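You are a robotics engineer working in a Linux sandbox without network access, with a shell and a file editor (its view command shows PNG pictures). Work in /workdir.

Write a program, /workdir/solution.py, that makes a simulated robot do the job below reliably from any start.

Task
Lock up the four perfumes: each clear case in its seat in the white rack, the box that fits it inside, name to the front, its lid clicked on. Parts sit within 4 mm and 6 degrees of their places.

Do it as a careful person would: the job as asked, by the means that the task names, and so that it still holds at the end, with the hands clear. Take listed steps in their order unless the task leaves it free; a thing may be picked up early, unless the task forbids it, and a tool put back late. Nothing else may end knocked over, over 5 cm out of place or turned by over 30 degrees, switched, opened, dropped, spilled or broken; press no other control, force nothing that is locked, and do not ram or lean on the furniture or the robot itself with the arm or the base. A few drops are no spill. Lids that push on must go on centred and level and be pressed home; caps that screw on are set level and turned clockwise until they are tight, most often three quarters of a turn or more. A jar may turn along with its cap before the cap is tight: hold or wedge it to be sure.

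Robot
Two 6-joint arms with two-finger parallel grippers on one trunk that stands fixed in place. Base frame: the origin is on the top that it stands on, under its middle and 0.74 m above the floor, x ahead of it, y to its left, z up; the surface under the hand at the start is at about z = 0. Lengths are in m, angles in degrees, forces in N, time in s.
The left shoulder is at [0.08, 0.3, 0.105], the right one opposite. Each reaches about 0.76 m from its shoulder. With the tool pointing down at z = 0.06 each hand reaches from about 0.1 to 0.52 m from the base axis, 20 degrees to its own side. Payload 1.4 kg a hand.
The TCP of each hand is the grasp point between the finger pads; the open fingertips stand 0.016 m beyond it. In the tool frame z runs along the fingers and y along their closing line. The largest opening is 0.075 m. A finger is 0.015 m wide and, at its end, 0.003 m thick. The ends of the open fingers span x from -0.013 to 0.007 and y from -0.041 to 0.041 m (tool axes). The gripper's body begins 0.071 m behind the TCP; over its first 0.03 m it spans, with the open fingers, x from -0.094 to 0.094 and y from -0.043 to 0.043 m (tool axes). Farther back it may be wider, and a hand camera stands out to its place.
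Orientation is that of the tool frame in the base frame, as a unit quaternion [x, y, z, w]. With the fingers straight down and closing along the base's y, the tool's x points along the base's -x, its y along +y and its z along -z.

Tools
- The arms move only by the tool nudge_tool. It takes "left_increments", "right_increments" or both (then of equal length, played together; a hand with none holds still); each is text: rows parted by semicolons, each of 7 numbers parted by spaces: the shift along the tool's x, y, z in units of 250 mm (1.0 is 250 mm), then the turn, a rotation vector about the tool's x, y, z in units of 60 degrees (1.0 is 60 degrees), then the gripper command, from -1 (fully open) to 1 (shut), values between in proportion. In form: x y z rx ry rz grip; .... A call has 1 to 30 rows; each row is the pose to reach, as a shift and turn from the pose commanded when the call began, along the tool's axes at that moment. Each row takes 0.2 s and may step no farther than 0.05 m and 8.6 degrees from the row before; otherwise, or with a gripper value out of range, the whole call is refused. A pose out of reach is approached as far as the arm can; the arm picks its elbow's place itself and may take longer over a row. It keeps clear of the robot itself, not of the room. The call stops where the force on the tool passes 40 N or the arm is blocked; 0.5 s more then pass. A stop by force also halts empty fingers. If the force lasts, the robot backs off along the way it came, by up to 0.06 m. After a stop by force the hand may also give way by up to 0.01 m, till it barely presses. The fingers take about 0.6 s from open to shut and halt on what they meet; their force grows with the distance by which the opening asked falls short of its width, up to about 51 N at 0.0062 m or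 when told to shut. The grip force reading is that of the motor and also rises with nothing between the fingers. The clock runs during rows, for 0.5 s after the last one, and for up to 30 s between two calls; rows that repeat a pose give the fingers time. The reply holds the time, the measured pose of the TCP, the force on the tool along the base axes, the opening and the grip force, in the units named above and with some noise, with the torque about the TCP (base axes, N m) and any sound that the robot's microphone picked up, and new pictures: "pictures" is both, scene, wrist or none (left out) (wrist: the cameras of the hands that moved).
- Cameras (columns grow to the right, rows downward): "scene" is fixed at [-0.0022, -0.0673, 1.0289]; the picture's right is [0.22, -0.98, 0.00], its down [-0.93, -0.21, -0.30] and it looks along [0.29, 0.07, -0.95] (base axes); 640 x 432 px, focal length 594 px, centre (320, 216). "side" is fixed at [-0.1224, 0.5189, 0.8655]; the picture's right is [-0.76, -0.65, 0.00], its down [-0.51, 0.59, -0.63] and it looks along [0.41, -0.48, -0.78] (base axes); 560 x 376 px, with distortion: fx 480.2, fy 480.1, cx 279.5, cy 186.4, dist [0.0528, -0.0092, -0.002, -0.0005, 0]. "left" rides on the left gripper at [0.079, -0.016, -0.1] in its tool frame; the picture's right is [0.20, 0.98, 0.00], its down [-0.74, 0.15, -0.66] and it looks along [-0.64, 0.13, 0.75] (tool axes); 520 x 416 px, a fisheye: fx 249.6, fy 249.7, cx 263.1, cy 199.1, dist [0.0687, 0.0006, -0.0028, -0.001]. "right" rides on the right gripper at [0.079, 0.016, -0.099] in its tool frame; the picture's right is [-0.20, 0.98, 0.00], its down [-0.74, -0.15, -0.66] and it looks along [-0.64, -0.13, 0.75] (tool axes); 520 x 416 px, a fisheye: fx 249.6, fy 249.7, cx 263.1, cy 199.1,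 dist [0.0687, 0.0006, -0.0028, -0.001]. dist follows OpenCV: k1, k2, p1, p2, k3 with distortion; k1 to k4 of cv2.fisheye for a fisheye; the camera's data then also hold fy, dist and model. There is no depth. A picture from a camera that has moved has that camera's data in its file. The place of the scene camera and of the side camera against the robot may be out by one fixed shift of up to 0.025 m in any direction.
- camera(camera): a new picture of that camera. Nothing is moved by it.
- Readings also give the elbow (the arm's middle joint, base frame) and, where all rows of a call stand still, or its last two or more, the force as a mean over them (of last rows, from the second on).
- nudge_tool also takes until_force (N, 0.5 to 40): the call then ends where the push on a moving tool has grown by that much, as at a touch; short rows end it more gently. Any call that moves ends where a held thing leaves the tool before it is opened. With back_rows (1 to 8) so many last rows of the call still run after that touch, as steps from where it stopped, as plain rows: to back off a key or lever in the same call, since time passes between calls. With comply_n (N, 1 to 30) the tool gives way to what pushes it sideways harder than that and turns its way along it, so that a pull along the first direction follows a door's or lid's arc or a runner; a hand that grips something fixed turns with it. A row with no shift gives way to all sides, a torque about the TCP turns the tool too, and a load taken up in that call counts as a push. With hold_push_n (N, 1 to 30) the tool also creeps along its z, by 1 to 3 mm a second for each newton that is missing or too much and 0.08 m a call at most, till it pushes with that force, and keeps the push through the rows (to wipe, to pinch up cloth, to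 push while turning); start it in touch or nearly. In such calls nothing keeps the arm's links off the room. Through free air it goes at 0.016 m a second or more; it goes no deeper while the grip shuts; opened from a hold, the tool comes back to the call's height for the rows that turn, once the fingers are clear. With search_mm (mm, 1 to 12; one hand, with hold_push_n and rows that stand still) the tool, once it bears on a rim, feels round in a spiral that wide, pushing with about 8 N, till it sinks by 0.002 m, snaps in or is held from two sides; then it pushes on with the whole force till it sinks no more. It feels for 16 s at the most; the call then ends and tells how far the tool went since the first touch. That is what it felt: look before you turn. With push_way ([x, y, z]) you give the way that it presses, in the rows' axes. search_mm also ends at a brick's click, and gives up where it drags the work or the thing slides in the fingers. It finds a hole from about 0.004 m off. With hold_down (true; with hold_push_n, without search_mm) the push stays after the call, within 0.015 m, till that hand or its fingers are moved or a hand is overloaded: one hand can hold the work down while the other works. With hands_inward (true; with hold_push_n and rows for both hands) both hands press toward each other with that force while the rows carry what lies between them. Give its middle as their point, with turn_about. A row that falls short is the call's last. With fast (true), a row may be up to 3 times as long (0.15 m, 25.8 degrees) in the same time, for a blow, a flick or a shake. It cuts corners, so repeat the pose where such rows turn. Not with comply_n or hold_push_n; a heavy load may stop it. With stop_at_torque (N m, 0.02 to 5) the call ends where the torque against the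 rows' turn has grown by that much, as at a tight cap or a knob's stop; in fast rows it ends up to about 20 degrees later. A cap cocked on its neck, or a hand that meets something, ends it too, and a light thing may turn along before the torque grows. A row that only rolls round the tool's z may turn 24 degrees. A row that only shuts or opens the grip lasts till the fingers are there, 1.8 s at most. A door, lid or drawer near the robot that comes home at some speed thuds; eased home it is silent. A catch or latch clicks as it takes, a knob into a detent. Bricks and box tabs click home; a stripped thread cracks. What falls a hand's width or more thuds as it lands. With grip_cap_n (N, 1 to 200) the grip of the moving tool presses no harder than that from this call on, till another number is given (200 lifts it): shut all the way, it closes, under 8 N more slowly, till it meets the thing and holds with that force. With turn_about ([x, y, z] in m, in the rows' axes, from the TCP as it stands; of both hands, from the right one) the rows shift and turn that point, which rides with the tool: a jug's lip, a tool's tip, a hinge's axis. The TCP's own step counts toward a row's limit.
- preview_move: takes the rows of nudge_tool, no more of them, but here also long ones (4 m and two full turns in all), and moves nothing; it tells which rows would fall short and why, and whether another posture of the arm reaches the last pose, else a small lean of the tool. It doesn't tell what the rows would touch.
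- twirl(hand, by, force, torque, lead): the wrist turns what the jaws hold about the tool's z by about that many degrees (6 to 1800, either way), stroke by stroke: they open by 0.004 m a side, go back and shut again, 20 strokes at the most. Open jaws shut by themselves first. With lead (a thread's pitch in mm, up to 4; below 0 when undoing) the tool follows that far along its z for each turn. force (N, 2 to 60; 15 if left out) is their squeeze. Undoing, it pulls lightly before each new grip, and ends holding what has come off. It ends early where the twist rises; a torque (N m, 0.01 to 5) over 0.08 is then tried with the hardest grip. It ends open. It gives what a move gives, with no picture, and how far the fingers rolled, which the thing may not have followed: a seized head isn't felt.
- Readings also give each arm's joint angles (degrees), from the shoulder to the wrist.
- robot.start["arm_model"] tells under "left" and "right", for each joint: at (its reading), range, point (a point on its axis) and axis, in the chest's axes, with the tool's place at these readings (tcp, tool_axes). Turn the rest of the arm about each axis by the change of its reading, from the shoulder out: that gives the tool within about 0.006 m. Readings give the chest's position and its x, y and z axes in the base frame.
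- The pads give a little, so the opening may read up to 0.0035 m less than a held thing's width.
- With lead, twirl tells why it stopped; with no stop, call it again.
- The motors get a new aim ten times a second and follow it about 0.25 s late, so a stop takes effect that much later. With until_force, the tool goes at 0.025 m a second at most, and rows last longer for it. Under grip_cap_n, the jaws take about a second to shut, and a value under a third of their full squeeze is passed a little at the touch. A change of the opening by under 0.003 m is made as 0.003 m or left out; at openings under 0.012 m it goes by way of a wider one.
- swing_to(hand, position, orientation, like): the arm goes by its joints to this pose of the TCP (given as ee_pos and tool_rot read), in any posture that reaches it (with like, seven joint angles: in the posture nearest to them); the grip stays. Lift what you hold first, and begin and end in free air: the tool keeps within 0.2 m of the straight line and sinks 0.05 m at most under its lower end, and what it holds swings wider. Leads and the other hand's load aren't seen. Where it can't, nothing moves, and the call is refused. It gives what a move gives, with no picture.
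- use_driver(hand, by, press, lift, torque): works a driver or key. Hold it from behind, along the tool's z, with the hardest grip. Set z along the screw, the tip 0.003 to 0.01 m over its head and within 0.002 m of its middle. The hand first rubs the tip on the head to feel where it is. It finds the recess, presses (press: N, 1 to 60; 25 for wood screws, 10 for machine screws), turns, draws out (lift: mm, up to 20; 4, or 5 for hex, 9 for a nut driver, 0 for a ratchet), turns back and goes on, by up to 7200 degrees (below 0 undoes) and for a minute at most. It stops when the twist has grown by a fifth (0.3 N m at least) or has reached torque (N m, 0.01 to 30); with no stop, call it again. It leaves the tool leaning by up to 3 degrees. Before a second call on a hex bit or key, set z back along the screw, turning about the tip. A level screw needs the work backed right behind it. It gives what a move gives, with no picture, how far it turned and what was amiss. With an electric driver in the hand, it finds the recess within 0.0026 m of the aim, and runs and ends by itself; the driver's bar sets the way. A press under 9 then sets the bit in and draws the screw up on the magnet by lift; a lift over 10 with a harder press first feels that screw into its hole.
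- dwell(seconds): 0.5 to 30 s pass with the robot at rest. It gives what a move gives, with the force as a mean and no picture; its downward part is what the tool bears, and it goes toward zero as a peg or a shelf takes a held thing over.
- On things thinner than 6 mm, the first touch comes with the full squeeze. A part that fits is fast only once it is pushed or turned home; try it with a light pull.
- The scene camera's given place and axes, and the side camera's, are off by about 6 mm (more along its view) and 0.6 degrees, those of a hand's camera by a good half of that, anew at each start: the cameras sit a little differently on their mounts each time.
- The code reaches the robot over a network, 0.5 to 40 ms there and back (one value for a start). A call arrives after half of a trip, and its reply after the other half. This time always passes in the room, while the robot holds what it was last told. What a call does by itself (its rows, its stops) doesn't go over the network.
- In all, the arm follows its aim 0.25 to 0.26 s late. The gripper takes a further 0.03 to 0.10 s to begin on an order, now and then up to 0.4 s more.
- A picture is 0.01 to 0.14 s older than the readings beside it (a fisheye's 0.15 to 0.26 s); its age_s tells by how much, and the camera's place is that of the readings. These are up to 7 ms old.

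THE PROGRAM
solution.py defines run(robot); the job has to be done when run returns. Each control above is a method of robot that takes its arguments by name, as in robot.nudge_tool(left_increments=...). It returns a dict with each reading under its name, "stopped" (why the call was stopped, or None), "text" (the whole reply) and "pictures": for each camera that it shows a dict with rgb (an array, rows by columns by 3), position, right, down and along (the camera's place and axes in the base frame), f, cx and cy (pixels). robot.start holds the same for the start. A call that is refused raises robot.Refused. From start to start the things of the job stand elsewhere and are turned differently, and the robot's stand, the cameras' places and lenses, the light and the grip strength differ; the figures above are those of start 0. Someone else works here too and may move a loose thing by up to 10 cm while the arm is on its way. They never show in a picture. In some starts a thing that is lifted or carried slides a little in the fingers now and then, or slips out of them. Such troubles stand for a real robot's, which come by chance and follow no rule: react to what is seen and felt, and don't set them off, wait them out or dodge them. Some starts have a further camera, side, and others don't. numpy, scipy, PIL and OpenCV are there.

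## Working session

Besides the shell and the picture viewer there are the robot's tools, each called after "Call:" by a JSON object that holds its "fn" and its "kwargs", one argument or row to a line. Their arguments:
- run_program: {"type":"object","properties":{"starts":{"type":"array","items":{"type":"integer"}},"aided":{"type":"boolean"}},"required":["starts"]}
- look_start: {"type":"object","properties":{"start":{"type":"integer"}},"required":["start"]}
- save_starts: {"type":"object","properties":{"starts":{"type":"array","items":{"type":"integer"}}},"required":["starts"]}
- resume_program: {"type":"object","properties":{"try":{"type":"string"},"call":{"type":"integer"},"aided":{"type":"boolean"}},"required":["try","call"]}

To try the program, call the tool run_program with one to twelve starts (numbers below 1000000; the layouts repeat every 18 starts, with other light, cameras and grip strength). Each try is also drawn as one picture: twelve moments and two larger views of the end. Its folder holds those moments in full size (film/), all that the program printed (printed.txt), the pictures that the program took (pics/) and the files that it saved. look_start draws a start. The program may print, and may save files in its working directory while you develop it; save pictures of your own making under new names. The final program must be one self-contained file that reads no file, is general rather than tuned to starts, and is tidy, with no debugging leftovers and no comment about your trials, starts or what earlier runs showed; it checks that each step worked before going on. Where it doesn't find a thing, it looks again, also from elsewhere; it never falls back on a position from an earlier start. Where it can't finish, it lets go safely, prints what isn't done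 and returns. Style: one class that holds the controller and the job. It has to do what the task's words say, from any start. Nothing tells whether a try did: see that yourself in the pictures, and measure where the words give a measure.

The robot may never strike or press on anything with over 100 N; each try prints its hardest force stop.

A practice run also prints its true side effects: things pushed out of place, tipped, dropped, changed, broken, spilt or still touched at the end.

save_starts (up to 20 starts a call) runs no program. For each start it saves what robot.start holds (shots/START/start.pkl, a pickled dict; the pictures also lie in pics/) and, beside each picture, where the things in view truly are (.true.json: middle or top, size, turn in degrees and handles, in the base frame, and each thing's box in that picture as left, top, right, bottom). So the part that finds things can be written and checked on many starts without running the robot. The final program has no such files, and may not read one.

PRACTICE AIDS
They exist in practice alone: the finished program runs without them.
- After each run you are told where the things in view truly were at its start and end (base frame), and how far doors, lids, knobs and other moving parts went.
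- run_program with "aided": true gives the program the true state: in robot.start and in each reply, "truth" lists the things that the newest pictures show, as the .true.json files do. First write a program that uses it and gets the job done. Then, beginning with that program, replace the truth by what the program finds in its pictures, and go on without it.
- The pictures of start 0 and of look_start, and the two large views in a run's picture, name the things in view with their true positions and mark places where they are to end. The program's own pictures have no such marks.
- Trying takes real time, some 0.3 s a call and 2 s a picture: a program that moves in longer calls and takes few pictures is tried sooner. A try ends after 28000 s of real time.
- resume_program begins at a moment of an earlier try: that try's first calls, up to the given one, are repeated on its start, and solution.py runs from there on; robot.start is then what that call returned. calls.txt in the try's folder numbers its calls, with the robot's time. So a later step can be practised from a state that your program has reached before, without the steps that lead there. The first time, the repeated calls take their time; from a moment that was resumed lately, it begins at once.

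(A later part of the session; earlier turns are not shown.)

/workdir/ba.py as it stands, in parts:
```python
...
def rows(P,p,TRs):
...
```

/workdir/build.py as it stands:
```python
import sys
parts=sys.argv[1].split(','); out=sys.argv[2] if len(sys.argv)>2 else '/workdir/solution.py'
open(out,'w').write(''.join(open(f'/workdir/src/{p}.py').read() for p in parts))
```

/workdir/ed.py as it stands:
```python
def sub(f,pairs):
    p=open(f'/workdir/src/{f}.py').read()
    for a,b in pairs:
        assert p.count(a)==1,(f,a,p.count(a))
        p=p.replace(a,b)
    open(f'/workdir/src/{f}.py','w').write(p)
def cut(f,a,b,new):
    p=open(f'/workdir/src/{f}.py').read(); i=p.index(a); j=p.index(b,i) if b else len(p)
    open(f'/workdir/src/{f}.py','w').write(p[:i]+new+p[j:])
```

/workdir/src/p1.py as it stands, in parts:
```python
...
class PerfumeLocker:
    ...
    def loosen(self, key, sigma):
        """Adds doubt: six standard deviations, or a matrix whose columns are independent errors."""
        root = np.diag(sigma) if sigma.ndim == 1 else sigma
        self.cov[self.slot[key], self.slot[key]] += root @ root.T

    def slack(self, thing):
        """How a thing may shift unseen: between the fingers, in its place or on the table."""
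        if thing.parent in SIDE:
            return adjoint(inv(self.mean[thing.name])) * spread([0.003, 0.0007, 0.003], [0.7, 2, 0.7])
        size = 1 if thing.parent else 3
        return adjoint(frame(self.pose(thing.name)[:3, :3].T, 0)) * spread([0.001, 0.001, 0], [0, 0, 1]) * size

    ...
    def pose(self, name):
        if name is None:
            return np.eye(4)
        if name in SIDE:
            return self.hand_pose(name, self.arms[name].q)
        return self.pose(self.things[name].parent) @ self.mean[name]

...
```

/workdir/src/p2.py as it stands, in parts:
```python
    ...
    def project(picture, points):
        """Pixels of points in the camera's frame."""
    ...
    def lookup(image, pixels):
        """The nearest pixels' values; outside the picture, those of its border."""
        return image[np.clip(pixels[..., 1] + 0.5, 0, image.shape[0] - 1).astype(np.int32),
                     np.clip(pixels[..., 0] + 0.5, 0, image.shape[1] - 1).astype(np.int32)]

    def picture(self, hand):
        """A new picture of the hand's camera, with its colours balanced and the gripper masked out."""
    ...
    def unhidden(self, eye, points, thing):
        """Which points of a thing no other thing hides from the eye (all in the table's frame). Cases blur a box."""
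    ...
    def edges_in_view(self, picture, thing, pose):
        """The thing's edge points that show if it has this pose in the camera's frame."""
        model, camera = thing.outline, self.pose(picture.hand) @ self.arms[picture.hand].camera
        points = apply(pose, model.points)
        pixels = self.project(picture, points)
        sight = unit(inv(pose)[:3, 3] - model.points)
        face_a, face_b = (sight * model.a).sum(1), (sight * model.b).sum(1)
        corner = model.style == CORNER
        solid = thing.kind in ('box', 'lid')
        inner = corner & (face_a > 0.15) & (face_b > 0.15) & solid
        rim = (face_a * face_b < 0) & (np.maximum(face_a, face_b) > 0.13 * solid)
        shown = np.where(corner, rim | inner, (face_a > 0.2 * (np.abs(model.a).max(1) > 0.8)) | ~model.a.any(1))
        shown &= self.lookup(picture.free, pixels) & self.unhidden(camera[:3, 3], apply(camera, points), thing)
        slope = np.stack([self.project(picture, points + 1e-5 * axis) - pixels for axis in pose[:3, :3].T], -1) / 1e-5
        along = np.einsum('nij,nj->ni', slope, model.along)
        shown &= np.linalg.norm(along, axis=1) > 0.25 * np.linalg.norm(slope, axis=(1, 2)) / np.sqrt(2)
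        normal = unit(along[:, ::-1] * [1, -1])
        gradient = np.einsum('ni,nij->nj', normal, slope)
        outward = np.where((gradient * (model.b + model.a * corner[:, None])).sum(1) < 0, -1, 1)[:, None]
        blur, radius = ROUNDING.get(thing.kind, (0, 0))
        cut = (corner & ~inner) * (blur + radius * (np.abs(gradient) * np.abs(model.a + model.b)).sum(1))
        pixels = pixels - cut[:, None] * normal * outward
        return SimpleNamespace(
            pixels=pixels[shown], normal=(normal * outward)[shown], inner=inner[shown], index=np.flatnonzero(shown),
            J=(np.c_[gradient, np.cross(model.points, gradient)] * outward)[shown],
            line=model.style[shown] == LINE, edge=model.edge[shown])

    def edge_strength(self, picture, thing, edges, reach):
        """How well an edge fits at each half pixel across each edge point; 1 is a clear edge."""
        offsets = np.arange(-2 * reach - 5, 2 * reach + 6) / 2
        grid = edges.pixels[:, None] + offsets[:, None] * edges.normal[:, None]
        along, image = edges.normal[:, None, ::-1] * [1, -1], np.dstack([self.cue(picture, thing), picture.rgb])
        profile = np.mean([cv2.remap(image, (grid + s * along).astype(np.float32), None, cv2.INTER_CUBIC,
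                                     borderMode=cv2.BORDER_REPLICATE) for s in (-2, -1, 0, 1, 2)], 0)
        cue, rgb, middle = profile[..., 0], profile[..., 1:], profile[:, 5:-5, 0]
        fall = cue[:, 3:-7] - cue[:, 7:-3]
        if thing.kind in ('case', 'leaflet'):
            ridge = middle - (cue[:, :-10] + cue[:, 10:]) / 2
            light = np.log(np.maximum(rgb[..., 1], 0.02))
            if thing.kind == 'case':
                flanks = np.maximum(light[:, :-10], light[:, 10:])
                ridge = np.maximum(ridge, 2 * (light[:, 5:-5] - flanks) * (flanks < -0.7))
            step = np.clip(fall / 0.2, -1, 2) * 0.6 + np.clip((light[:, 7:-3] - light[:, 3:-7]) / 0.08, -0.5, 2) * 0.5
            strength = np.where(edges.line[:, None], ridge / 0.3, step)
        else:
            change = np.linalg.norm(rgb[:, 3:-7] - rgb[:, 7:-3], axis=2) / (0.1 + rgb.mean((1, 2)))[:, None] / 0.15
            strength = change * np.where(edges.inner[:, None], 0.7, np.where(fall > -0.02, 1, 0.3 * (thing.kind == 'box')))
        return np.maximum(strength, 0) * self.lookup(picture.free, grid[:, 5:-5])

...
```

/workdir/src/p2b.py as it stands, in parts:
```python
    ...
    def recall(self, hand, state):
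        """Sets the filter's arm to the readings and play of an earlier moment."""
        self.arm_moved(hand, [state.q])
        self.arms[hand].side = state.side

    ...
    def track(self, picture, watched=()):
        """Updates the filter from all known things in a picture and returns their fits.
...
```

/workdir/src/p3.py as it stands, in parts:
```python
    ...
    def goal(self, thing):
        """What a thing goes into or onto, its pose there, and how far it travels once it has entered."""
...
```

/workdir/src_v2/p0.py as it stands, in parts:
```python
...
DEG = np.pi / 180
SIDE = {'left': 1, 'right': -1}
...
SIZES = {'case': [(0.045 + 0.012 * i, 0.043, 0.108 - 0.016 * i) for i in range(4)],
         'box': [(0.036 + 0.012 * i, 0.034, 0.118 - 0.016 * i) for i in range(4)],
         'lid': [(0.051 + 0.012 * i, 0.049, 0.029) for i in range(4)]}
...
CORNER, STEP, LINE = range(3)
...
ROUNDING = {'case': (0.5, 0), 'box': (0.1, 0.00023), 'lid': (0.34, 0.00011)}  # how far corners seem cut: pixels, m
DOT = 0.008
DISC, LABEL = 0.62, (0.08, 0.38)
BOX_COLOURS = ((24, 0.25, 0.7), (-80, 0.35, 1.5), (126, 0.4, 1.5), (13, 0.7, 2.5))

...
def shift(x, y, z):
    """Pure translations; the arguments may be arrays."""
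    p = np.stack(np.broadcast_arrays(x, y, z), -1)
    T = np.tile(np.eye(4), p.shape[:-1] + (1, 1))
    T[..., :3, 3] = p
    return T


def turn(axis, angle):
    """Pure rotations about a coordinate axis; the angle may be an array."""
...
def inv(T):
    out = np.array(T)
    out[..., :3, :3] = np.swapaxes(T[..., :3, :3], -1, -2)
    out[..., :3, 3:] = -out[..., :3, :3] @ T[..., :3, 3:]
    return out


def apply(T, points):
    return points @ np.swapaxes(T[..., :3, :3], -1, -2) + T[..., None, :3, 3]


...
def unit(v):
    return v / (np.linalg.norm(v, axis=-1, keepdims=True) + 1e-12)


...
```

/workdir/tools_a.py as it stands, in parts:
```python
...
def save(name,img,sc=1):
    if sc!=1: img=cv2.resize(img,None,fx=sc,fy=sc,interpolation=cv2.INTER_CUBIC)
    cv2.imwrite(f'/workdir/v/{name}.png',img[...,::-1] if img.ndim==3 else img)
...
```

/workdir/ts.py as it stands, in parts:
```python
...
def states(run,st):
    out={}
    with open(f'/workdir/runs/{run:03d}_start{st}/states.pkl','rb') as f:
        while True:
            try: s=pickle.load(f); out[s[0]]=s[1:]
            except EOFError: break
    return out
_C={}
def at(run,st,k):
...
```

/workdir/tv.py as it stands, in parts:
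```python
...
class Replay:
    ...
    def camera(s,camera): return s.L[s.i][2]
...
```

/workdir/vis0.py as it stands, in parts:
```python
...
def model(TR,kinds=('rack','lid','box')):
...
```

```bash
cd /workdir; cat ts3.py t39.py t41.py tr.py t42.py; cat dbg.sh; cat resume.txt
```

```text
from ts import *
# crops around a named thing: raw | masked with fits ; args: run:start:pic:name[:half]
ims=[]
for a in sys.argv[1:]:
    a=a.split(':'); run,st,k=map(int,a[:3]); n=a[3].replace('_',' '); R=int(a[4]) if len(a)>4 else 80; sc=int(480/(2*R))
    P,p,slack=at(run,st,k); c=P.project(p,(inv(P.camera_pose(p))@P.pose(n)@[0,0,P.things[n].size[2]*.7,1])[:3]); fits=P.track(p,slack); raw=canvas(p,sc,False); im=canvas(p,sc,True)
    for m,f in fits.items():
        if f is not None: drawfit(im,f,sc)
    x=int(np.clip(c[0]-R,0,520-2*R))*sc; y=int(np.clip(c[1]-R,0,416-2*R))*sc
    ims+=[cv2.resize(i[y:y+2*R*sc,x:x+2*R*sc],(480,480)) for i in (raw,im)]
    print(k,{n:'%.2f/%d'%(f.quality,f.count) for n,f in fits.items() if f is not None})
mosaic('m0',ims,4 if len(ims)>2 else 2)
from ts import *
for a in sys.argv[1:]:
    run,st,k=map(int,a.split(':')); P,p,slack=at(run,st,k); n=list(slack)[0]; t=P.things[n]
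    f=P.refit(p,t,1); s0=P.surprise(p,t,f); fits=P.track(p,slack); print(a,n,'%.2f/%d'%(f.quality,f.count),'surprise before %.1f'%s0,n in p.used)
from ts import *
for a in sys.argv[1:]:
    run,st,k=map(int,a.split(':')); P,p,slack=at(run,st,k); n=list(slack)[0]; t=P.things[n]; T0=P.pose(n)
    fits=P.track(p,slack); f=fits[n]; print(a,n,'%.2f/%d'%(f.quality,f.count),n in p.used,to_twist(inv(T0)@P.pose(n))/MM)
# replay from a checkpoint with the logged replies: R=replay(run,st,ck) -> P whose robot plays the log
from ts import *
class Tape:
    Refused=KeyError
    def __init__(s,L,i): s.L,s.i,s.start=L,i,load(0)
    def __getattr__(s,name):
        def call(**kw):
            s.i+=1; n,k,r=s.L[s.i]
            if n!=name or n=='camera' and k!=kw or n=='nudge_tool' and set(k)!=set(kw): raise EOFError((s.i,n,name))
            return r
        return call
def replay(run,st,n):
    pics,d,T=pickle.load(open(f'/workdir/runs/{run:03d}_start{st}/ck_{n}.pkl','rb'))
    P=PerfumeLocker(Tape(plog(run,st),n))
    for k,t in d['things'].items():
        t.outline=P.things[k].outline
        if not hasattr(t,'quarter'): t.quarter=P.things[k].quarter if len(t.sides)==len(P.things[k].sides) else None
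    P.__dict__.update(d); return P
def lostpics(run,st,n,name,count=3):
    """state after the first views of a search, with their pictures"""
    P=replay(run,st,n); L=P.robot.L; pics=[]; i=n
    while len(pics)<count:
        i+=1; nm,k,r=L[i]
        if nm=='camera': P.robot.i=i-1; pics.append(P.picture(k['camera'])); P.track(pics[-1]); pics[-1].truth=tmap(r.get('truth',[]))
        elif 'text' in r:
            P.reply=r
            for h in SIDE: P.arm_moved(h,[P.readings(h)])
    return P,pics
if __name__=='__main__':
    run,st,n=map(int,sys.argv[1:4]); name=sys.argv[4].replace('_',' '); P,pics=lostpics(run,st,n,name); t=P.things[name]
    x,y=np.clip(P.pose(name)[:2,3],(.15,-.45),(.55,.45)); r=.15; t0=time.time()
    ok=P.find_lost(t,pics,(max(x-r,.03),min(x+r,.7),max(y-r,-.62),min(y+r,.62))); print(ok,'%.1fs'%(time.time()-t0),(P.pose(name)@[0,0,t.size[2]/2,1])[:3]*1000,P.pose(name)[2,2],np.arctan2(*P.pose(name)[1::-1,0])/DEG,[(p.truth[name]['centre'],p.truth[name]['yaw']) for p in pics if name in p.truth][:1])
    ims=[]
    for p in pics:
        P.recall(p.hand,p); f=P.measure(p,t,P.slack(t)); R=60; sc=4
        c=P.project(p,(inv(P.camera_pose(p))@P.pose(name)@[0,0,t.size[2]*.5,1])[:3]); raw=canvas(p,sc,False); im=canvas(p,sc,True)
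        if f: drawfit(im,f,sc)
        x=int(np.clip(c[0]-R,0,520-2*R))*sc; y=int(np.clip(c[1]-R,0,416-2*R))*sc
        ims+=[i[y:y+2*R*sc,x:x+2*R*sc] for i in (raw,im)]
    mosaic('m0',ims[::2]+ims[1::2],3)
# edge statistics of case fits
from ts import *
import ts,glob,multiprocessing as mp
def job(d):
    run,st=int(d[5:8]),int(d.split('start')[1]); rows=[]
    S=states(run,st)
    for k in S:
        n=list(S[k][2])[0]
        if 'case' not in n and k%3: continue
        try: P,p,slack=at(run,st,k)
        except Exception as e: continue
        if p.hand not in SIDE: continue
        fits=P.track(p,slack)
        for m,f in fits.items():
            t=P.things[m]
            if t.kind!='case' or f is None or f.count<40 or f.quality<.4: continue
            o=t.outline; i=f.edges.index; eye=inv(f.pose)[:3,3]; sight=unit(eye-o.points[i])
            box=P.things[m.replace('case','box')].parent==m
            ctx=0 if t.parent is None else 1 if t.parent in SIDE else 3 if box else 2
            ok=(np.abs(f.error)<1)&(f.peak>.4)
            rows.append(np.c_[np.full(len(i),ctx),o.edge[i]//4,(sight*o.a[i]).sum(1),(sight*o.b[i]).sum(1),sight[:,2],ok,f.peak,f.error,np.linalg.norm(eye-o.points[i],axis=1),np.full(len(i),t.index)])
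    ts._C.clear()
    return np.vstack(rows)
if __name__=='__main__':
    with mp.Pool(2) as pool: R=np.vstack(pool.map(job,sorted(glob.glob('runs/01[678]_start*'))))
    np.save('v/caseedges.npy',R)
#!/bin/bash
# dbg.sh run start [from-pattern] : compact log
f=$(printf "runs/%03d_start%d/dbg.txt" $1 $2)
sed -n "/${3:-SURVEY}/,/${4:-NEVERMORE}/p" $f | grep -v "moved F\|head pan" | uniq | sed -E 's/  +/ /g; s/\[ /[/g; s/np.float64//g; s/ d\[[^]]*\]//' | cut -c1-150
/workdir/runs/010_start15/ck_269.pkl
```

```bash
cd /workdir; export OMP_NUM_THREADS=1 OPENBLAS_NUM_THREADS=1; ./dbg.sh 18 13 "PLAN squat box" "PLAN tall lid" | head -50; python3 ts3.py 18:13:68:squat_box:90 18:13:69:squat_box:90 18:13:70:squat_box:90 18:13:72:squat_box:90
```

```text
[264 643s] PLAN squat box right w34 t25 half0 at [558. -321.9 0. ] up1.0 
[268 653s] pic 67 r rack:93/92 sqc:53/96! *sqb:94/69
[270 659s] grip 37.6 f17.4 centre -0.2
[272 661s] pic 68 r rack:97/161 sqc:58/112! *sqb:100/41
[274 666s] pic 69 r rack:82/50 sqc:72/62 *sqb:97/46 EST[0.4 -1.8 74.3] TRUE[7.2 -4.8 77. ] y1 t2/0
[277 674s] settle [3.2 -2.5] -> [0.1 0.1 0.5 0. 0.7] n 2 h 10.8
[278 674s] pic 70 r rack:82/51 sqc:60/60! *sqb:95/46 EST[1. -0.2 66.3] TRUE[8.1 -3.7 70. ] y1 t2/0
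[279 678s] settle [1. 0.2] -> [0.6 0.1 0.4 0.1 0.6] n 1 h 10.3
[283 687s] push [0 0 -8] rel [-2.3 5.2 51.6 4.4 2. -0.8] clicked False
[284 689s] TROUBLE squat box Trouble('it sticks')
[286 691s] pic 71 r rack:75/54 sqc:44/61! *sqb:69/46 EST[3.2 -2.8 76.1] TRUE[10.4 -7.5 79. ] y2 t2/0
[288 696s] settle [0.6 -2.2] -> [0.1 0.8 0.3 0.2 -0.1] n 1 h 8.4
[289 696s] pic 72 r rack:83/54 sqc:54/59! *sqb:95/47 EST[-0.2 0.3 65.1] TRUE[7.3 -4.6 68. ] y3 t2/0
[289 696s] settle [0.1 -0.3] -> [0.1 -0.3 -1.3 -0.4 0.3] n 0 h 9.1
[293 706s] push [0 0 -8] rel [-2.5 0.9 54.7 4.6 2.2 -0.4] clicked False
[294 708s] TROUBLE squat box Trouble('it sticks')
[296 710s] pic 73 r rack:82/51 sqc:49/63! *sqb:91/47 EST[0.6 -4.6 75.3] TRUE[8.5 -9.6 78. ] y2 t2/0
[299 718s] settle [-1.6 -2.7] -> [-0.3 -0. 0.2 0.3 0.6] n 2 h 10.0
[300 718s] pic 74 r rack:79/54 sqc:40/60! *sqb:97/46 EST[0.4 -0. 66.3] TRUE[8.3 -4.6 69. ] y1 t2/0
[300 718s] settle [0.3 0.3] -> [0.3 0.3 0.2 0.2 0.7] n 0 h 10.3
[303 725s] push [0 0 -8] rel [1.4 -0.4 52.5 -0.6 -0.2 0.6] clicked False
[304 725s] pic 75 r rack:83/48 sqc:71/57 *sqb:100/34 EST[2.4 -0.9 53.1] TRUE[9.2 -5.7 56. ] y1 t0/0
[307 732s] pic 76 r rack:85/54 sqc:57/59! *sqb:93/47 EST[1.7 -0.9 67.2] TRUE[8.2 -5.7 70. ] y1 t3/0
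[308 732s] pic 77 l rack:77/243 sqc:57/80! *sqb:100/85 EST[9.9 -2.3 68.4] TRUE[8.2 -5.7 70. ] y1 t3/0
[311 740s] settle [5.2 -1.7] -> [-0.3 -0.5 0.3 0.5 0.5] n 2 h 11.8
[312 740s] pic 78 r rack:88/44 sqc:49/61! *sqb:100/45 EST[-1.4 -2.3 69.3] TRUE[-1.9 -4.1 69. ] y0 t3/0
[313 740s] pic 79 l rack:77/240 sqc:64/92! *sqb:98/86 EST[-1.4 -2.3 69.1] TRUE[-1.9 -4.1 69. ] y0 t3/0
[314 744s] settle [-1.3 -1.9] -> [0.7 0.2 -0.2 1. 0.3] n 1 h 9.8
[315 744s] pic 80 r rack:88/54 sqc:59/59! *sqb:100/45 EST[0.7 -0.2 66.5] TRUE[0.1 -2. 66. ] y0 t3/0
[316 744s] pic 81 l rack:77/244 sqc:67/76 *sqb:98/85 EST[0.5 -0.5 66.1] TRUE[0.1 -2. 66. ] y0 t3/0
[316 744s] settle [-0.1 -0.4] -> [-0.1 -0.4 -0.2 1.1 0.2] n 0 h 10.1
[322 758s] pic 82 r rack:77/70 sqc:79/53 *sqb:100/39 EST[0.9 0.2 -0. ] TRUE[1. 1. 0.] y-1 t0/0
[322 758s] PLAN tall lid left w49 t25 half1 at [299.3 -64.5 0. ] up1.0 
68 {'rack': '0.98/161', 'squat lid': '0.90/86', 'tall lid': '0.73/77', 'slim lid': '0.91/65', 'squat case': '0.59/112', 'broad lid': '1.00/27', 'broad case': '0.71/62', 'broad box': '0.95/20', 'slim case': '0.87/30', 'squat box': '1.00/41'}
69 {'squat lid': '0.99/118', 'slim lid': '0.94/98', 'tall lid': '1.00/70', 'broad lid': '0.86/50', 'rack': '0.82/50', 'slim box': '0.82/22', 'tall box': '0.76/21', 'squat case': '0.73/62', 'tall case': '0.73/26', 'squat box': '0.98/46'}
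70 {'squat lid': '1.00/118', 'slim lid': '1.00/94', 'tall lid': '1.00/70', 'broad lid': '0.88/57', 'rack': '0.82/51', 'slim box': '1.00/25', 'tall box': '1.00/14', 'squat case': '0.60/60', 'tall case': '0.91/32', 'squat box': '0.96/46'}
72 {'squat lid': '0.97/118', 'slim lid': '0.95/95', 'tall lid': '1.00/70', 'broad lid': '0.91/56', 'rack': '0.83/54', 'slim box': '0.92/25', 'squat case': '0.54/59', 'tall box': '1.00/15', 'tall case': '0.81/26', 'squat box': '0.96/47'}
```

View /workdir/v/m0.png

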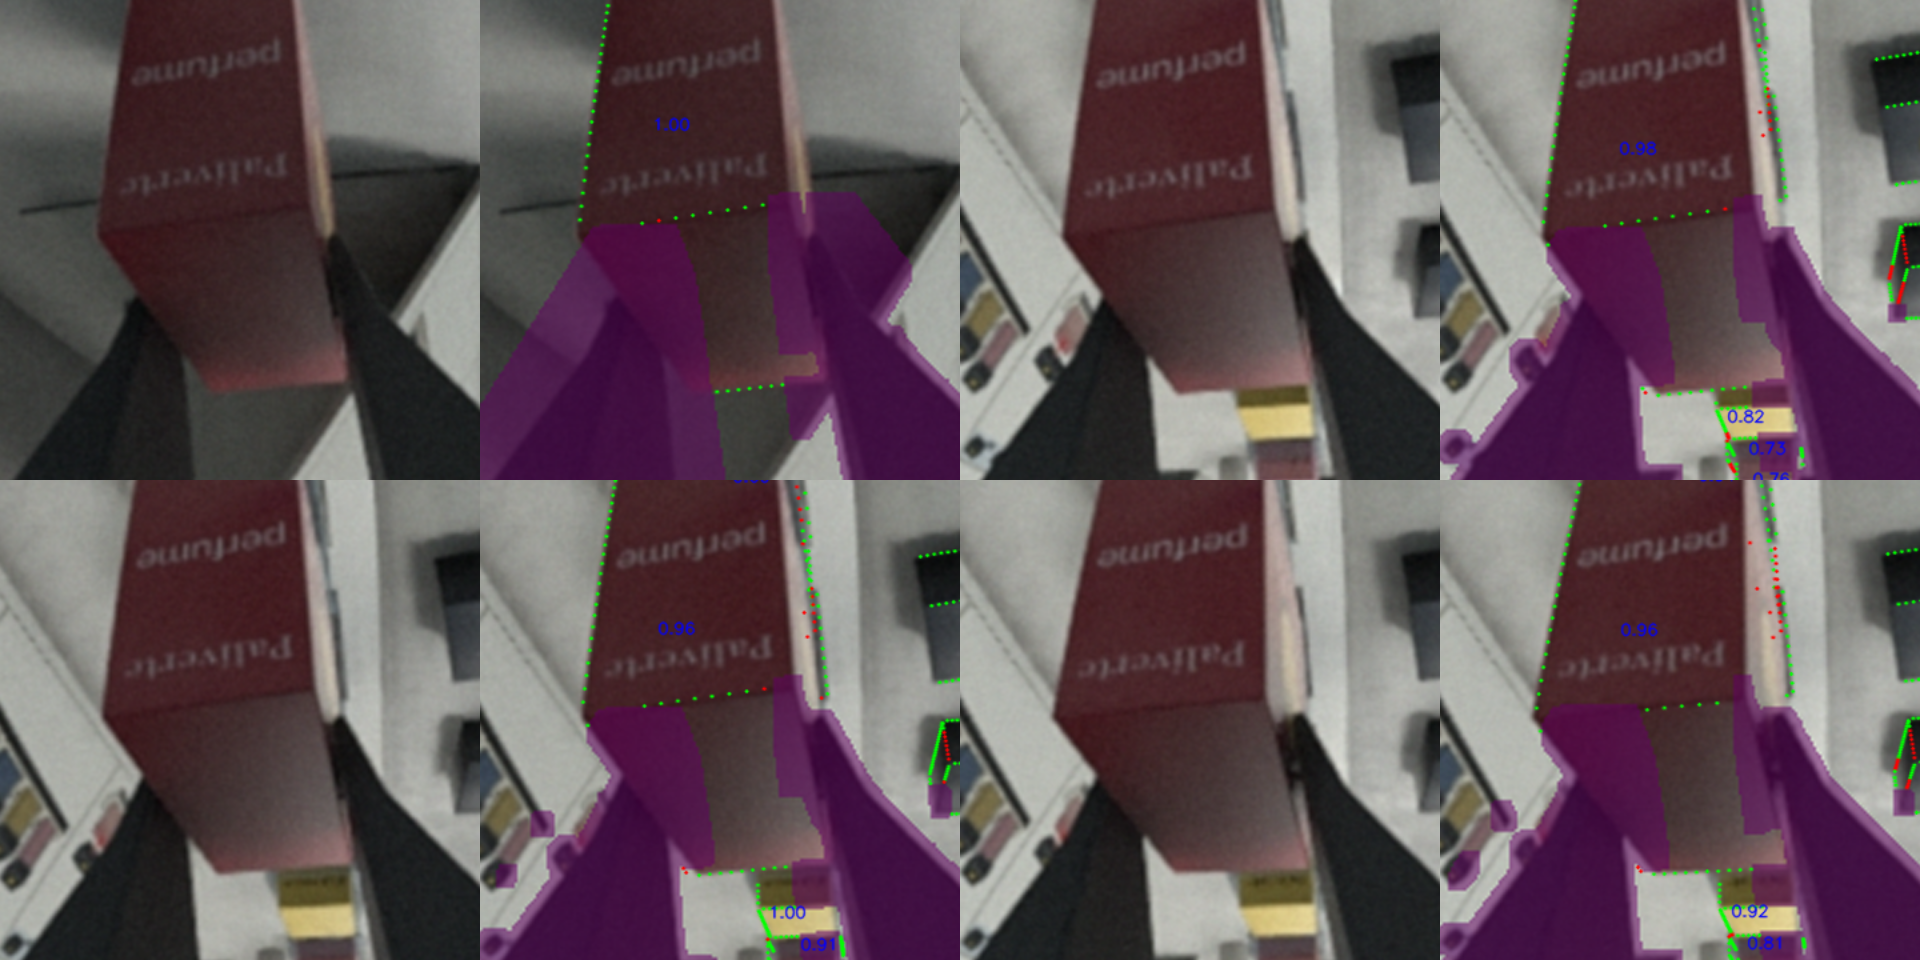

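```bash
cd /workdir; export OMP_NUM_THREADS=1 OPENBLAS_NUM_THREADS=1; rm -rf src_v3; cp -r src src_v3; head -30 ts.py; python3 - <<'E'
from ed import *
cut('p2',"        corner = model.style == CORNER\n        solid","        blur, radius","""        slope = np.stack([self.project(picture, points + 1e-5 * axis) - pixels for axis in pose[:3, :3].T], -1) / 1e-5
        along = np.einsum('nij,nj->ni', slope, model.along)
        normal = unit(along[:, ::-1] * [1, -1])
        gradient = np.einsum('ni,nij->nj', normal, slope)
        corner, solid = model.style == CORNER, thing.kind in ('box', 'lid')
        wide_a, wide_b = ((face > 0) & (np.abs(((self.project(picture, apply(pose, model.points - across * thing.size)) - pixels)
                                                * normal).sum(1)) > WIDE * solid)
                          for face, across in ((face_a, model.b), (face_b, model.a)))
        inner = corner & wide_a & wide_b & solid
        rim = (face_a * face_b < 0) & (wide_a | wide_b)
        shown = np.where(corner, rim | inner, (face_a > 0.2 * (np.abs(model.a).max(1) > 0.8)) | ~model.a.any(1))
        shown &= self.lookup(picture.free, pixels) & self.unhidden(camera[:3, 3], apply(camera, points), thing)
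        shown &= np.linalg.norm(along, axis=1) > 0.25 * np.linalg.norm(slope, axis=(1, 2)) / np.sqrt(2)
        outward = np.where((gradient * (model.b + model.a * corner[:, None])).sum(1) < 0, -1, 1)[:, None]
""")
sub('p0',[("DOT = 0.008\n","DOT = 0.008\nWIDE = 4\n")])
E
python3 build.py rec,p0,p1,p2,p2b,p3,p4,p5,dev,dev2; time python3 te.py d4 box,lid
```

```text
from tv import *
import copy
np.set_printoptions(precision=1,suppress=True,linewidth=200)
MM=spread(.001,1)
def states(run,st):
    out={}
    with open(f'/workdir/runs/{run:03d}_start{st}/states.pkl','rb') as f:
        while True:
            try: s=pickle.load(f); out[s[0]]=s[1:]
            except EOFError: break
    return out
_C={}
def at(run,st,k):
    if (run,st) not in _C: _C[run,st]=(plog(run,st),states(run,st))
    L,S=_C[run,st]; n,d,slack=S[k]; R=Replay(L); R.i=n
    R.start=load(0); P=PerfumeLocker(R); fresh=P.things; P.__dict__.update(copy.deepcopy(d))
    for nm,t in P.things.items():
        t.outline=fresh[nm].outline
        if not hasattr(t,"quarter"): t.quarter=fresh[nm].quarter if len(t.sides)==len(fresh[nm].sides) else None
    for a in P.arms.values(): a.adrift=False
    P.reply=[r for nm,kw,r in L[:n] if nm=='nudge_tool'][-1]; h=L[n][1]['camera']; q=P.arms[h].q; side=P.arms[h].side
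    p=P.picture(h); p.q=q; p.side=side; P.arms[h].q=q; P.arms[h].side=side; p.truth=tmap(L[n][2].get('truth',[]))
    return P,p,slack
if __name__=='__main__':
    run,st=int(sys.argv[1]),int(sys.argv[2]); ims=[]; sc=2 if len(sys.argv)<=7 else 1
    for k in map(int,sys.argv[3:]):
        P,p,slack=at(run,st,k); fits=P.track(p,slack); im=canvas(p,sc,False)
        for n,f in fits.items():
            if f is not None: drawfit(im,f,sc)
        cv2.putText(im,str(k),(5,20),0,.7,(255,255,0),2); ims.append(im)
box  table  n112 q5/20/50 [0.8  0.9  0.96] unused 1 neg50/90/max [0.26 0.49 0.73] err50/90/max 
box  held   n245 q5/20/50 [0.82 0.91 0.96] unused 0 neg50/90/max [0.53 0.79 1.  ] err50/90/max [0.75 1.68 9.87]
box  seated n 56 q5/20/50 [0.75 0.86 0.94] unused 0 neg50/90/max [0.42 0.58 0.78] err50/90/max [0.56 1.14 2.26]
lid  table  n 62 q5/20/50 [0.85 0.96 1.  ] unused 1 neg50/90/max [0.24 0.4  0.57] err50/90/max 
lid  held   n397 q5/20/50 [0.7  0.81 0.9 ] unused 1 neg50/90/max [0.49 0.64 0.98] err50/90/max [ 0.9   1.85 10.67]
real	2m19.910s
user	4m21.126s
sys	0m1.978s
```

```bash
cd /workdir; export OMP_NUM_THREADS=1 OPENBLAS_NUM_THREADS=1; cat > tq.py <<'E'
# sequential replay of held episodes: tq.py tag kinds [runs glob]; error of held thing against goal
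from ts import *
import ts,glob,multiprocessing as mp
def rel(P,n,TR):
    t=P.things[n]; par,pose,depth=P.goal(t)
    if n not in TR or par not in TR: return None
    a,b=TR[n],TR[par]; R=turn(2,-b['yaw']*DEG)[:3,:3]
    if par!='rack' and R[1,0]<0: R=turn(2,np.pi)[:3,:3]@R
    v=R@(np.array(a['centre'])-b['centre'])+[0,0,(P.things[par].size[2]-t.size[2])/2]-pose[:3,3]
    if np.abs(v[:2]).max()>.03: return None
    Q=P.pose(par); Q=Q@turn(2,np.pi) if Q[1,0]>0 else Q
    e=(inv(Q)@P.pose(n)@shift(0,0,t.size[2]/2))[:3,3]-[0,0,t.size[2]/2]-pose[:3,3]
    return (e-v)*1000
def job(d,only=None):
    run,st=int(d[5:8]),int(d.split('start')[1]); rows=[]; S=states(run,st); cur=None; TR={}
    for k in sorted(S):
        n=list(S[k][2])[0]; kind=n.split()[-1]; D=S[k][1]
        if kind not in KINDS or only and not only[0]<=k<=only[1] or D['things'][n].parent not in SIDE: cur=None; continue
        try: Q,p,slack=at(run,st,k)
        except Exception as e: cur=None; continue
        if cur is None or cur[0]!=n or cur[1]!=k-1: P=Q; age=0
        else:
            age+=1; P.reply=Q.reply
            for h in SIDE: P.recall(h,Q.arms[h]); P.arms[h].opening=Q.arms[h].opening
            P.loosen(n,P.slack(P.things[n])/10)
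            par=P.goal(P.things[n])[0]
            if kind=='lid' and age==1: P.loosen(par,P.slack(P.things[par])/2)
        cur=n,k; fits=P.track(p,slack); f=fits[n]; TR.update(p.truth); e=rel(P,n,TR if n in p.truth else {})
        rows.append([run,st,k,list(SIZES).index(kind),age,f.quality if f else 0,f.count if f else 0,n in p.used,*(e if e is not None else [np.nan]*3)])
    ts._C.clear(); return np.array(rows).reshape(-1,11)
KINDS=sys.argv[2].split(',')
if __name__=='__main__':
    np.set_printoptions(precision=2)
    if len(sys.argv)>4: print(job(sys.argv[3],eval(sys.argv[4]))); sys.exit()
    with mp.Pool(2) as pool: R=np.vstack(pool.map(job,sorted(glob.glob(sys.argv[3] if len(sys.argv)>3 else 'runs/01[678]_start*')),1))
    np.save('v/tq_%s.npy'%sys.argv[1],R)
    for ki,kind in enumerate(SIZES):
        r=R[(R[:,3]==ki)]
        if len(r):
            e=r[np.isfinite(r[:,8])&(r[:,4]>=2+(ki==2))]; eh=np.hypot(e[:,8],e[:,9])
            print('%-4s n%3d q5/20/50'%(kind,len(r)),np.percentile(r[:,5],[5,20,50]),'unused',int((r[:,7]==0).sum()),'err50/90/97/max',np.percentile(eh,[50,90,97,100]),'rms %.2f'%np.sqrt((np.minimum(eh,3)**2).mean()),[tuple(map(int,x[:3])) for x in e[np.argsort(-eh)[:5]]])
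E
python3 tq.py x box runs/018_start13 68,74
```

```text
[[18.   13.   68.    1.    0.    0.81 67.    1.     nan   nan   nan]
 [18.   13.   69.    1.    1.    0.96 46.    1.    0.12 -0.3  -1.13]
 [18.   13.   70.    1.    2.    0.85 46.    1.   -0.38  0.23 -2.87]
 [18.   13.   71.    1.    3.    0.89 45.    1.   -0.17  0.91 -1.91]
 [18.   13.   72.    1.    4.    0.84 45.    1.   -0.54  1.52 -2.58]
 [18.   13.   73.    1.    5.    0.89 46.    1.   -0.97  1.98 -2.49]
 [18.   13.   74.    1.    6.    0.87 47.    1.   -0.91  1.56 -2.69]]
```

```bash
cd /workdir; export OMP_NUM_THREADS=1 OPENBLAS_NUM_THREADS=1; head -5 tv.py; time python3 tq.py d4 case,box,lid; cp src/p2.py /tmp/p2_new.py; cp src_v3/p2.py src/p2.py; python3 build.py rec,p0,p1,p2,p2b,p3,p4,p5,dev,dev2; python3 tq.py base case,box,lid; cp /tmp/p2_new.py src/p2.py; python3 build.py rec,p0,p1,p2,p2b,p3,p4,p5,dev,dev2
```

```text
from tp import *
class Replay:
    def __init__(s,L):
        s.start=L[0][2]; s.L=L; s.i=0
    def camera(s,camera): return s.L[s.i][2]
case n228 q5/20/50 [0.61 0.69 0.77] unused 1 err50/90/97/max [1.4  2.   2.44 3.19] rms 1.48 [(18, 12, 24), (18, 14, 17), (16, 1, 37), (16, 4, 18), (18, 14, 16)]
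box  n245 q5/20/50 [0.84 0.91 0.96] unused 0 err50/90/97/max [0.73 1.79 2.2  5.47] rms 1.09 [(18, 14, 48), (18, 13, 81), (18, 13, 73), (18, 13, 80), (18, 13, 79)]
lid  n397 q5/20/50 [0.7  0.82 0.9 ] unused 3 err50/90/97/max [1.11 2.01 3.13 7.59] rms 1.32 [(17, 10, 158), (17, 10, 159), (17, 10, 160), (17, 10, 161), (17, 10, 162)]
case n228 q5/20/50 [0.61 0.68 0.77] unused 2 err50/90/97/max [1.4  2.04 2.52 3.19] rms 1.48 [(18, 12, 24), (18, 14, 17), (16, 4, 18), (16, 1, 37), (16, 4, 17)]
box  n245 q5/20/50 [0.86 0.93 0.97] unused 0 err50/90/97/max [0.73 6.31 8.94 9.3 ] rms 1.38 [(18, 13, 73), (18, 13, 72), (18, 13, 74), (18, 13, 71), (18, 13, 75)]
lid  n397 q5/20/50 [0.71 0.82 0.91] unused 1 err50/90/97/max [1.1  2.33 5.8  7.58] rms 1.42 [(17, 10, 158), (17, 10, 159), (17, 10, 165), (17, 10, 163), (17, 10, 164)]
real	2m6.468s
user	3m55.053s
sys	0m1.851s
```

```bash
cd /workdir; export OMP_NUM_THREADS=1 OPENBLAS_NUM_THREADS=1; python3 tq.py x box runs/018_start14 44,50;  python3 tq.py x lid runs/017_start10 150,170; ./dbg.sh 17 10 | grep -A25 "pic 155 " | cut -c1-140
```

```text
[[18.   14.   45.    1.    0.    1.   66.    1.     nan   nan   nan]
 [18.   14.   46.    1.    1.    0.95 78.    1.    0.84 -0.89  0.83]
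 [18.   14.   47.    1.    2.    0.95 65.    1.    1.18 -1.21 -0.21]
 [18.   14.   48.    1.    3.    0.97 37.    1.    4.59 -2.98  2.01]]
[[ 17.    10.   153.     2.     0.     1.    59.     1.      nan    nan    nan]
 [ 17.    10.   155.     2.     0.     0.97  58.     1.      nan    nan    nan]
 [ 17.    10.   156.     2.     1.     0.91  57.     1.    -5.84  -8.91   0.77]
 [ 17.    10.   157.     2.     2.     0.92  59.     1.    -3.13  -5.32   0.5 ]
 [ 17.    10.   158.     2.     3.     0.91  56.     1.    -4.53  -6.09   1.99]
 [ 17.    10.   159.     2.     4.     0.84  67.     1.    -3.8   -5.85   2.05]
 [ 17.    10.   160.     2.     5.     0.86  56.     1.    -3.94  -4.91   2.58]
 [ 17.    10.   161.     2.     6.     0.81  69.     1.    -3.52  -4.68   2.24]
 [ 17.    10.   162.     2.     7.     0.84  68.     1.    -1.75  -3.87   1.6 ]
 [ 17.    10.   163.     2.     8.     0.82  57.     1.     1.1   -1.97   1.97]
 [ 17.    10.   164.     2.     9.     0.85  68.     1.    -0.4   -1.84   1.04]
 [ 17.    10.   165.     2.    10.     0.81  57.     1.     0.21  -2.09  -0.47]
 [ 17.    10.   166.     2.    11.     0.79  66.     1.    -0.44  -1.9    1.08]
 [ 17.    10.   167.     2.    12.     0.93  57.     1.    -3.29  -0.02   4.41]
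 [ 17.    10.   168.     2.    13.     0.83  72.     1.    -0.28  -0.48   1.42]
 [ 17.    10.   169.     2.    14.     0.93  71.     1.     0.13  -0.68   0.28]]
[551 1357s] pic 155 r rack:75/61 *brl:96/58
[554 1365s] pic 156 r rack:79/43 brc:43/60! *brl:82/58 EST[-0.2 -3.5 43. ] TRUE[5.6 5.4 42. ] y-8 t6/0
[555 1365s] pic 157 l rack:83/239 brc:48/56! *brl:90/51 EST[2.2 -0.3 42.8] TRUE[5.6 5.4 42. ] y-8 t6/0
[564 1392s] settle [1.4 0.3] -> [-0.7 -0. -0.6 0.6 -0.9] n 8 h 24.6
[565 1392s] pic 158 r rack:70/27! brc:38/39! *brl:92/56 EST[-0.6 -1. 32. ] TRUE[3.6 5.3 30. ] y-2 t5/0
[566 1392s] pic 159 l rack:83/240 brc:50/56! *brl:83/67 EST[-0.2 -0.6 32. ] TRUE[3.6 5.3 30. ] y-2 t5/0
[573 1414s] settle [-0.7 0.4] -> [0.3 -0.1 -0.5 1.7 0.7] n 7 h 31.1
[574 1414s] pic 160 r rack:40/20! brc:50/60! *brl:85/56 EST[0.8 -1.6 37.6] TRUE[4.8 3.3 35. ] y-1 t5/0
[575 1414s] pic 161 l rack:83/240 brc:46/63! *brl:81/69 EST[1.2 -1.3 37.2] TRUE[4.8 3.3 35. ] y-1 t5/0
[583 1438s] settle [0.5 0.1] -> [-1.4 0.4 -0.4 2.2 0.1] n 8 h 35.4
[586 1447s] push [0 0 -8] rel [-0.1 -0.7 15.1 0.1 2.6 0.1] clicked False
[587 1447s] pic 162 l rack:84/240 brc:53/62! *brl:83/68 EST[1.1 -0.6 14.6] TRUE[2.8 3.2 13. ] y-1 t2/1
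[589 1449s] pic 163 r rack:53/28! brc:74/50 *brl:82/57 EST[3.7 1.2 29.6] TRUE[2.8 3.2 28. ] y-1 t3/0
[590 1449s] pic 164 l rack:85/238 brc:60/63! *brl:85/68 EST[3.5 1.2 29.2] TRUE[2.8 3.2 28. ] y-1 t3/0
[595 1463s] settle [3.1 1.6] -> [-0.2 0.4 -0.2 0.4 0.3] n 4 h 36.3
[596 1463s] pic 165 r rack:46/32! brc:55/43! *brl:82/56 EST[0.3 -1.2 42.8] TRUE[-0.1 1. 43. ] y0 t5/0
[597 1463s] pic 166 l rack:84/239 brc:57/63! *brl:78/66 EST[-0.4 -0.9 43.2] TRUE[-0.1 1. 42. ] y0 t5/0
[598 1466s] settle [-0.8 0.8] -> [0.2 -0.2 -0.3 -0.3 0.1] n 1 h 32.5
[599 1466s] pic 167 r rack:88/26 brc:60/45! *brl:89/58 EST[-2.2 0.2 42.4] TRUE[1. 0.1 38. ] y-1 t4/0
[600 1466s] pic 168 l rack:83/240 brc:55/63! *brl:84/72 EST[0.8 -0.4 39.4] TRUE[1. 0.1 38. ] y-1 t4/0
[602 1472s] settle [0.5 1. ] -> [-0. -0.4 -0.8 0.2 0.1] n 2 h 35.6
[605 1481s] push [0 0 -8] rel [1.7 -0.3 1.1 -0.7 -0.5 0.1] clicked False
[606 1481s] pic 169 l rack:84/240 brc:69/42! *brl:94/52 EST[0.8 0.2 0.8] TRUE[0. 0. 1.] y0 t1/0
[608 1485s] push [0 0 -8] rel [1.2 0.3 0.3 -1.2 -0.2 -0.1] clicked False
[609 1487s] NOTE ['heard: snap']
[610 1488s] push [0 0 -16] rel [0.7 1.7 0.1 -0.8 -0. -0.2] clicked True
```

```bash
cd /workdir; export OMP_NUM_THREADS=1 OPENBLAS_NUM_THREADS=1; python3 ts3.py 17:10:156:broad_case:60 17:10:157:broad_case:60 17:10:163:broad_case:60 17:10:164:broad_case:60
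```

```text
156 {'squat lid': '1.00/69', 'rack': '0.79/43', 'tall lid': '0.66/29', 'squat box': '0.94/18', 'broad case': '0.40/60', 'broad lid': '0.83/58'}
157 {'rack': '0.84/239', 'squat box': '1.00/43', 'slim lid': '0.97/59', 'broad box': '1.00/38', 'broad case': '0.48/56', 'squat case': '0.75/56', 'slim case': '0.71/35', 'tall case': '0.76/34', 'broad lid': '0.91/57'}
163 {'squat lid': '1.00/106', 'slim lid': '0.75/36', 'tall lid': '0.95/22', 'rack': '0.54/28', 'broad case': '0.74/50', 'squat box': '0.64/22', 'broad lid': '0.82/57'}
164 {'rack': '0.85/238', 'squat box': '1.00/43', 'slim lid': '1.00/57', 'broad case': '0.60/63', 'squat case': '0.79/56', 'slim case': '0.58/36', 'tall case': '0.80/35', 'broad lid': '0.85/68'}
```

View /workdir/v/m0.png

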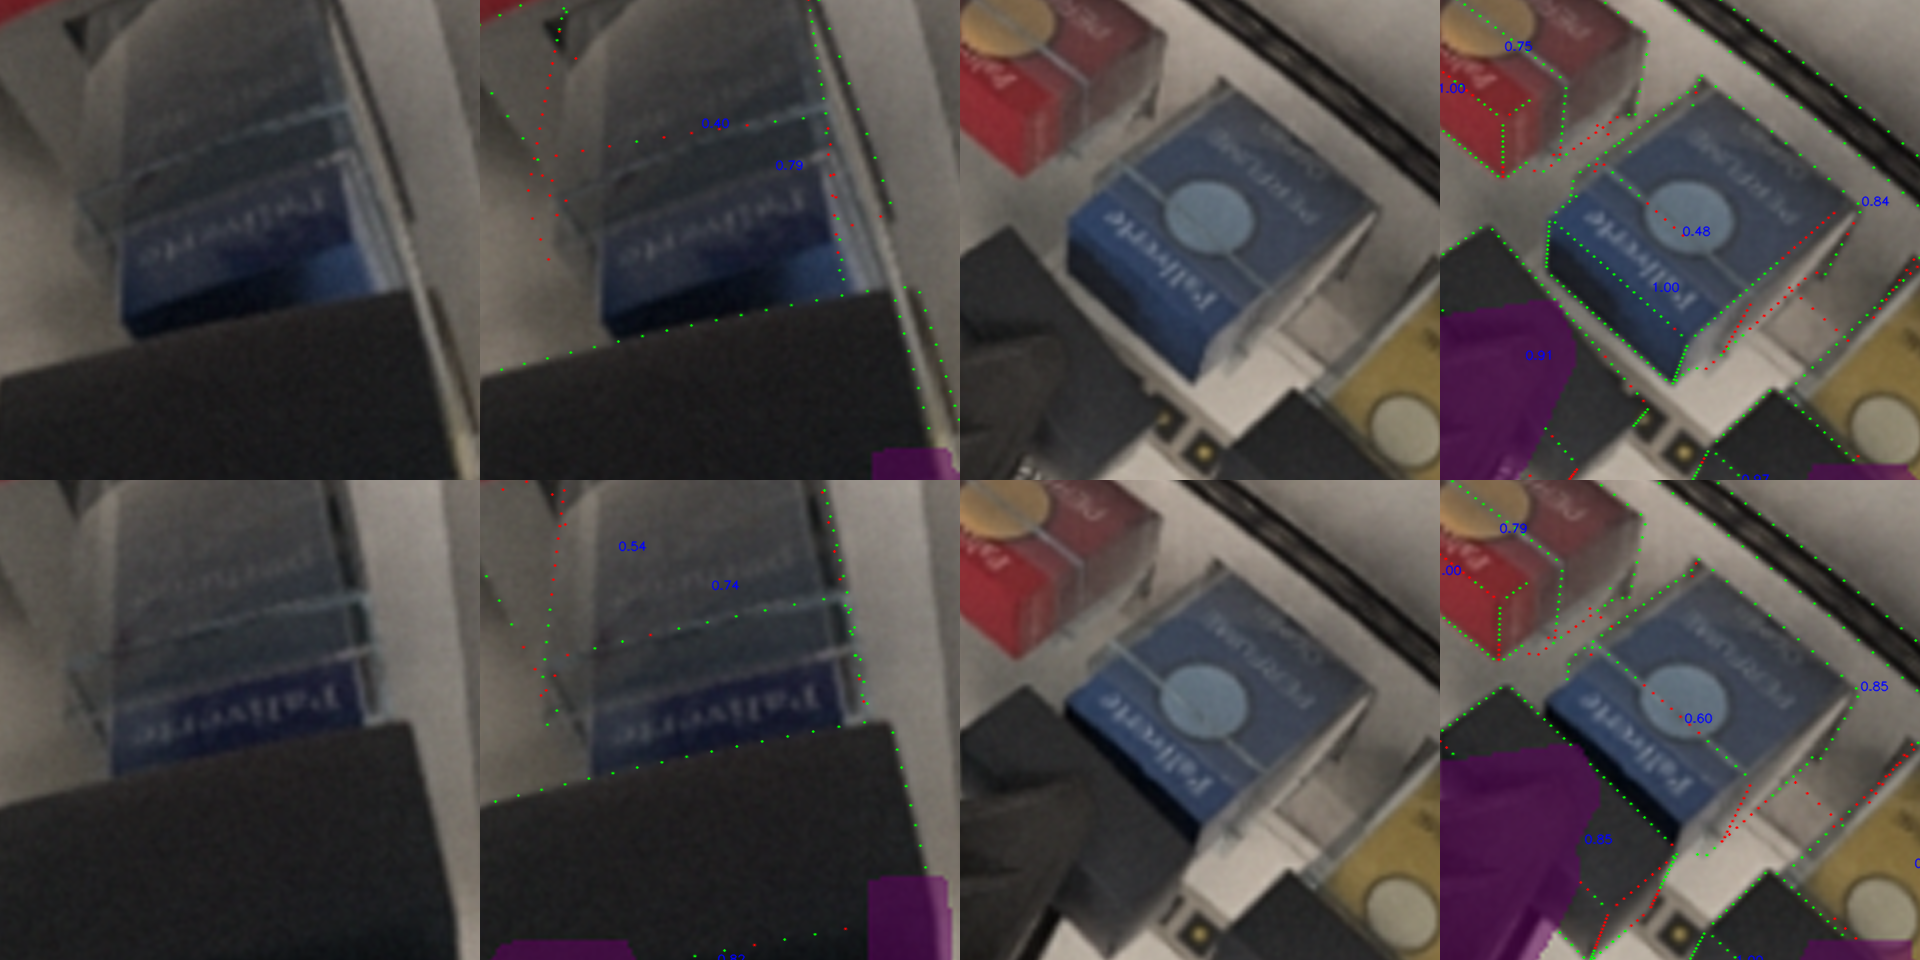

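```bash
cd /workdir; export OMP_NUM_THREADS=1 OPENBLAS_NUM_THREADS=1; python3 - <<'E'
from ed import *
sub('p2',[("""                ridge = np.maximum(ridge, 2 * (light[:, 5:-5] - flanks) * (flanks < -0.7))
""","""                ridge = np.maximum(ridge, 2 * (light[:, 5:-5] - flanks) * (flanks < -0.7))
                ridge = np.maximum(ridge, 1.3 * (np.minimum(light[:, :-10], light[:, 10:]) - light[:, 5:-5]) * (middle > 0.15))
""")])
E
python3 build.py rec,p0,p1,p2,p2b,p3,p4,p5,dev,dev2; python3 tr.py 18 12 33 squat_case; python3 te.py a case; python3 tq.py a case
```

```text
True 2.0s [173.6 288.2  30. ] 1.0000000000000002 103.91905107182225 [([0.174, 0.285, 0.03], -76.0)]
case table  n 79 q5/20/50 [0.72 0.8  0.86] unused 2 neg50/90/max [0.12 0.43 0.49] err50/90/max [1.91 1.91 1.91]
case held   n228 q5/20/50 [0.65 0.71 0.8 ] unused 0 neg50/90/max [0.42 0.53 0.72] err50/90/max [1.37 2.06 3.23]
case seated n 56 q5/20/50 [0.8  0.86 0.91] unused 0 neg50/90/max [0.2  0.49 0.64] err50/90/max [1.15 1.78 2.37]
case n228 q5/20/50 [0.64 0.71 0.8 ] unused 1 err50/90/97/max [1.41 2.01 2.46 3.18] rms 1.49 [(18, 12, 24), (18, 14, 17), (16, 1, 37), (16, 4, 18), (18, 14, 16)]
```

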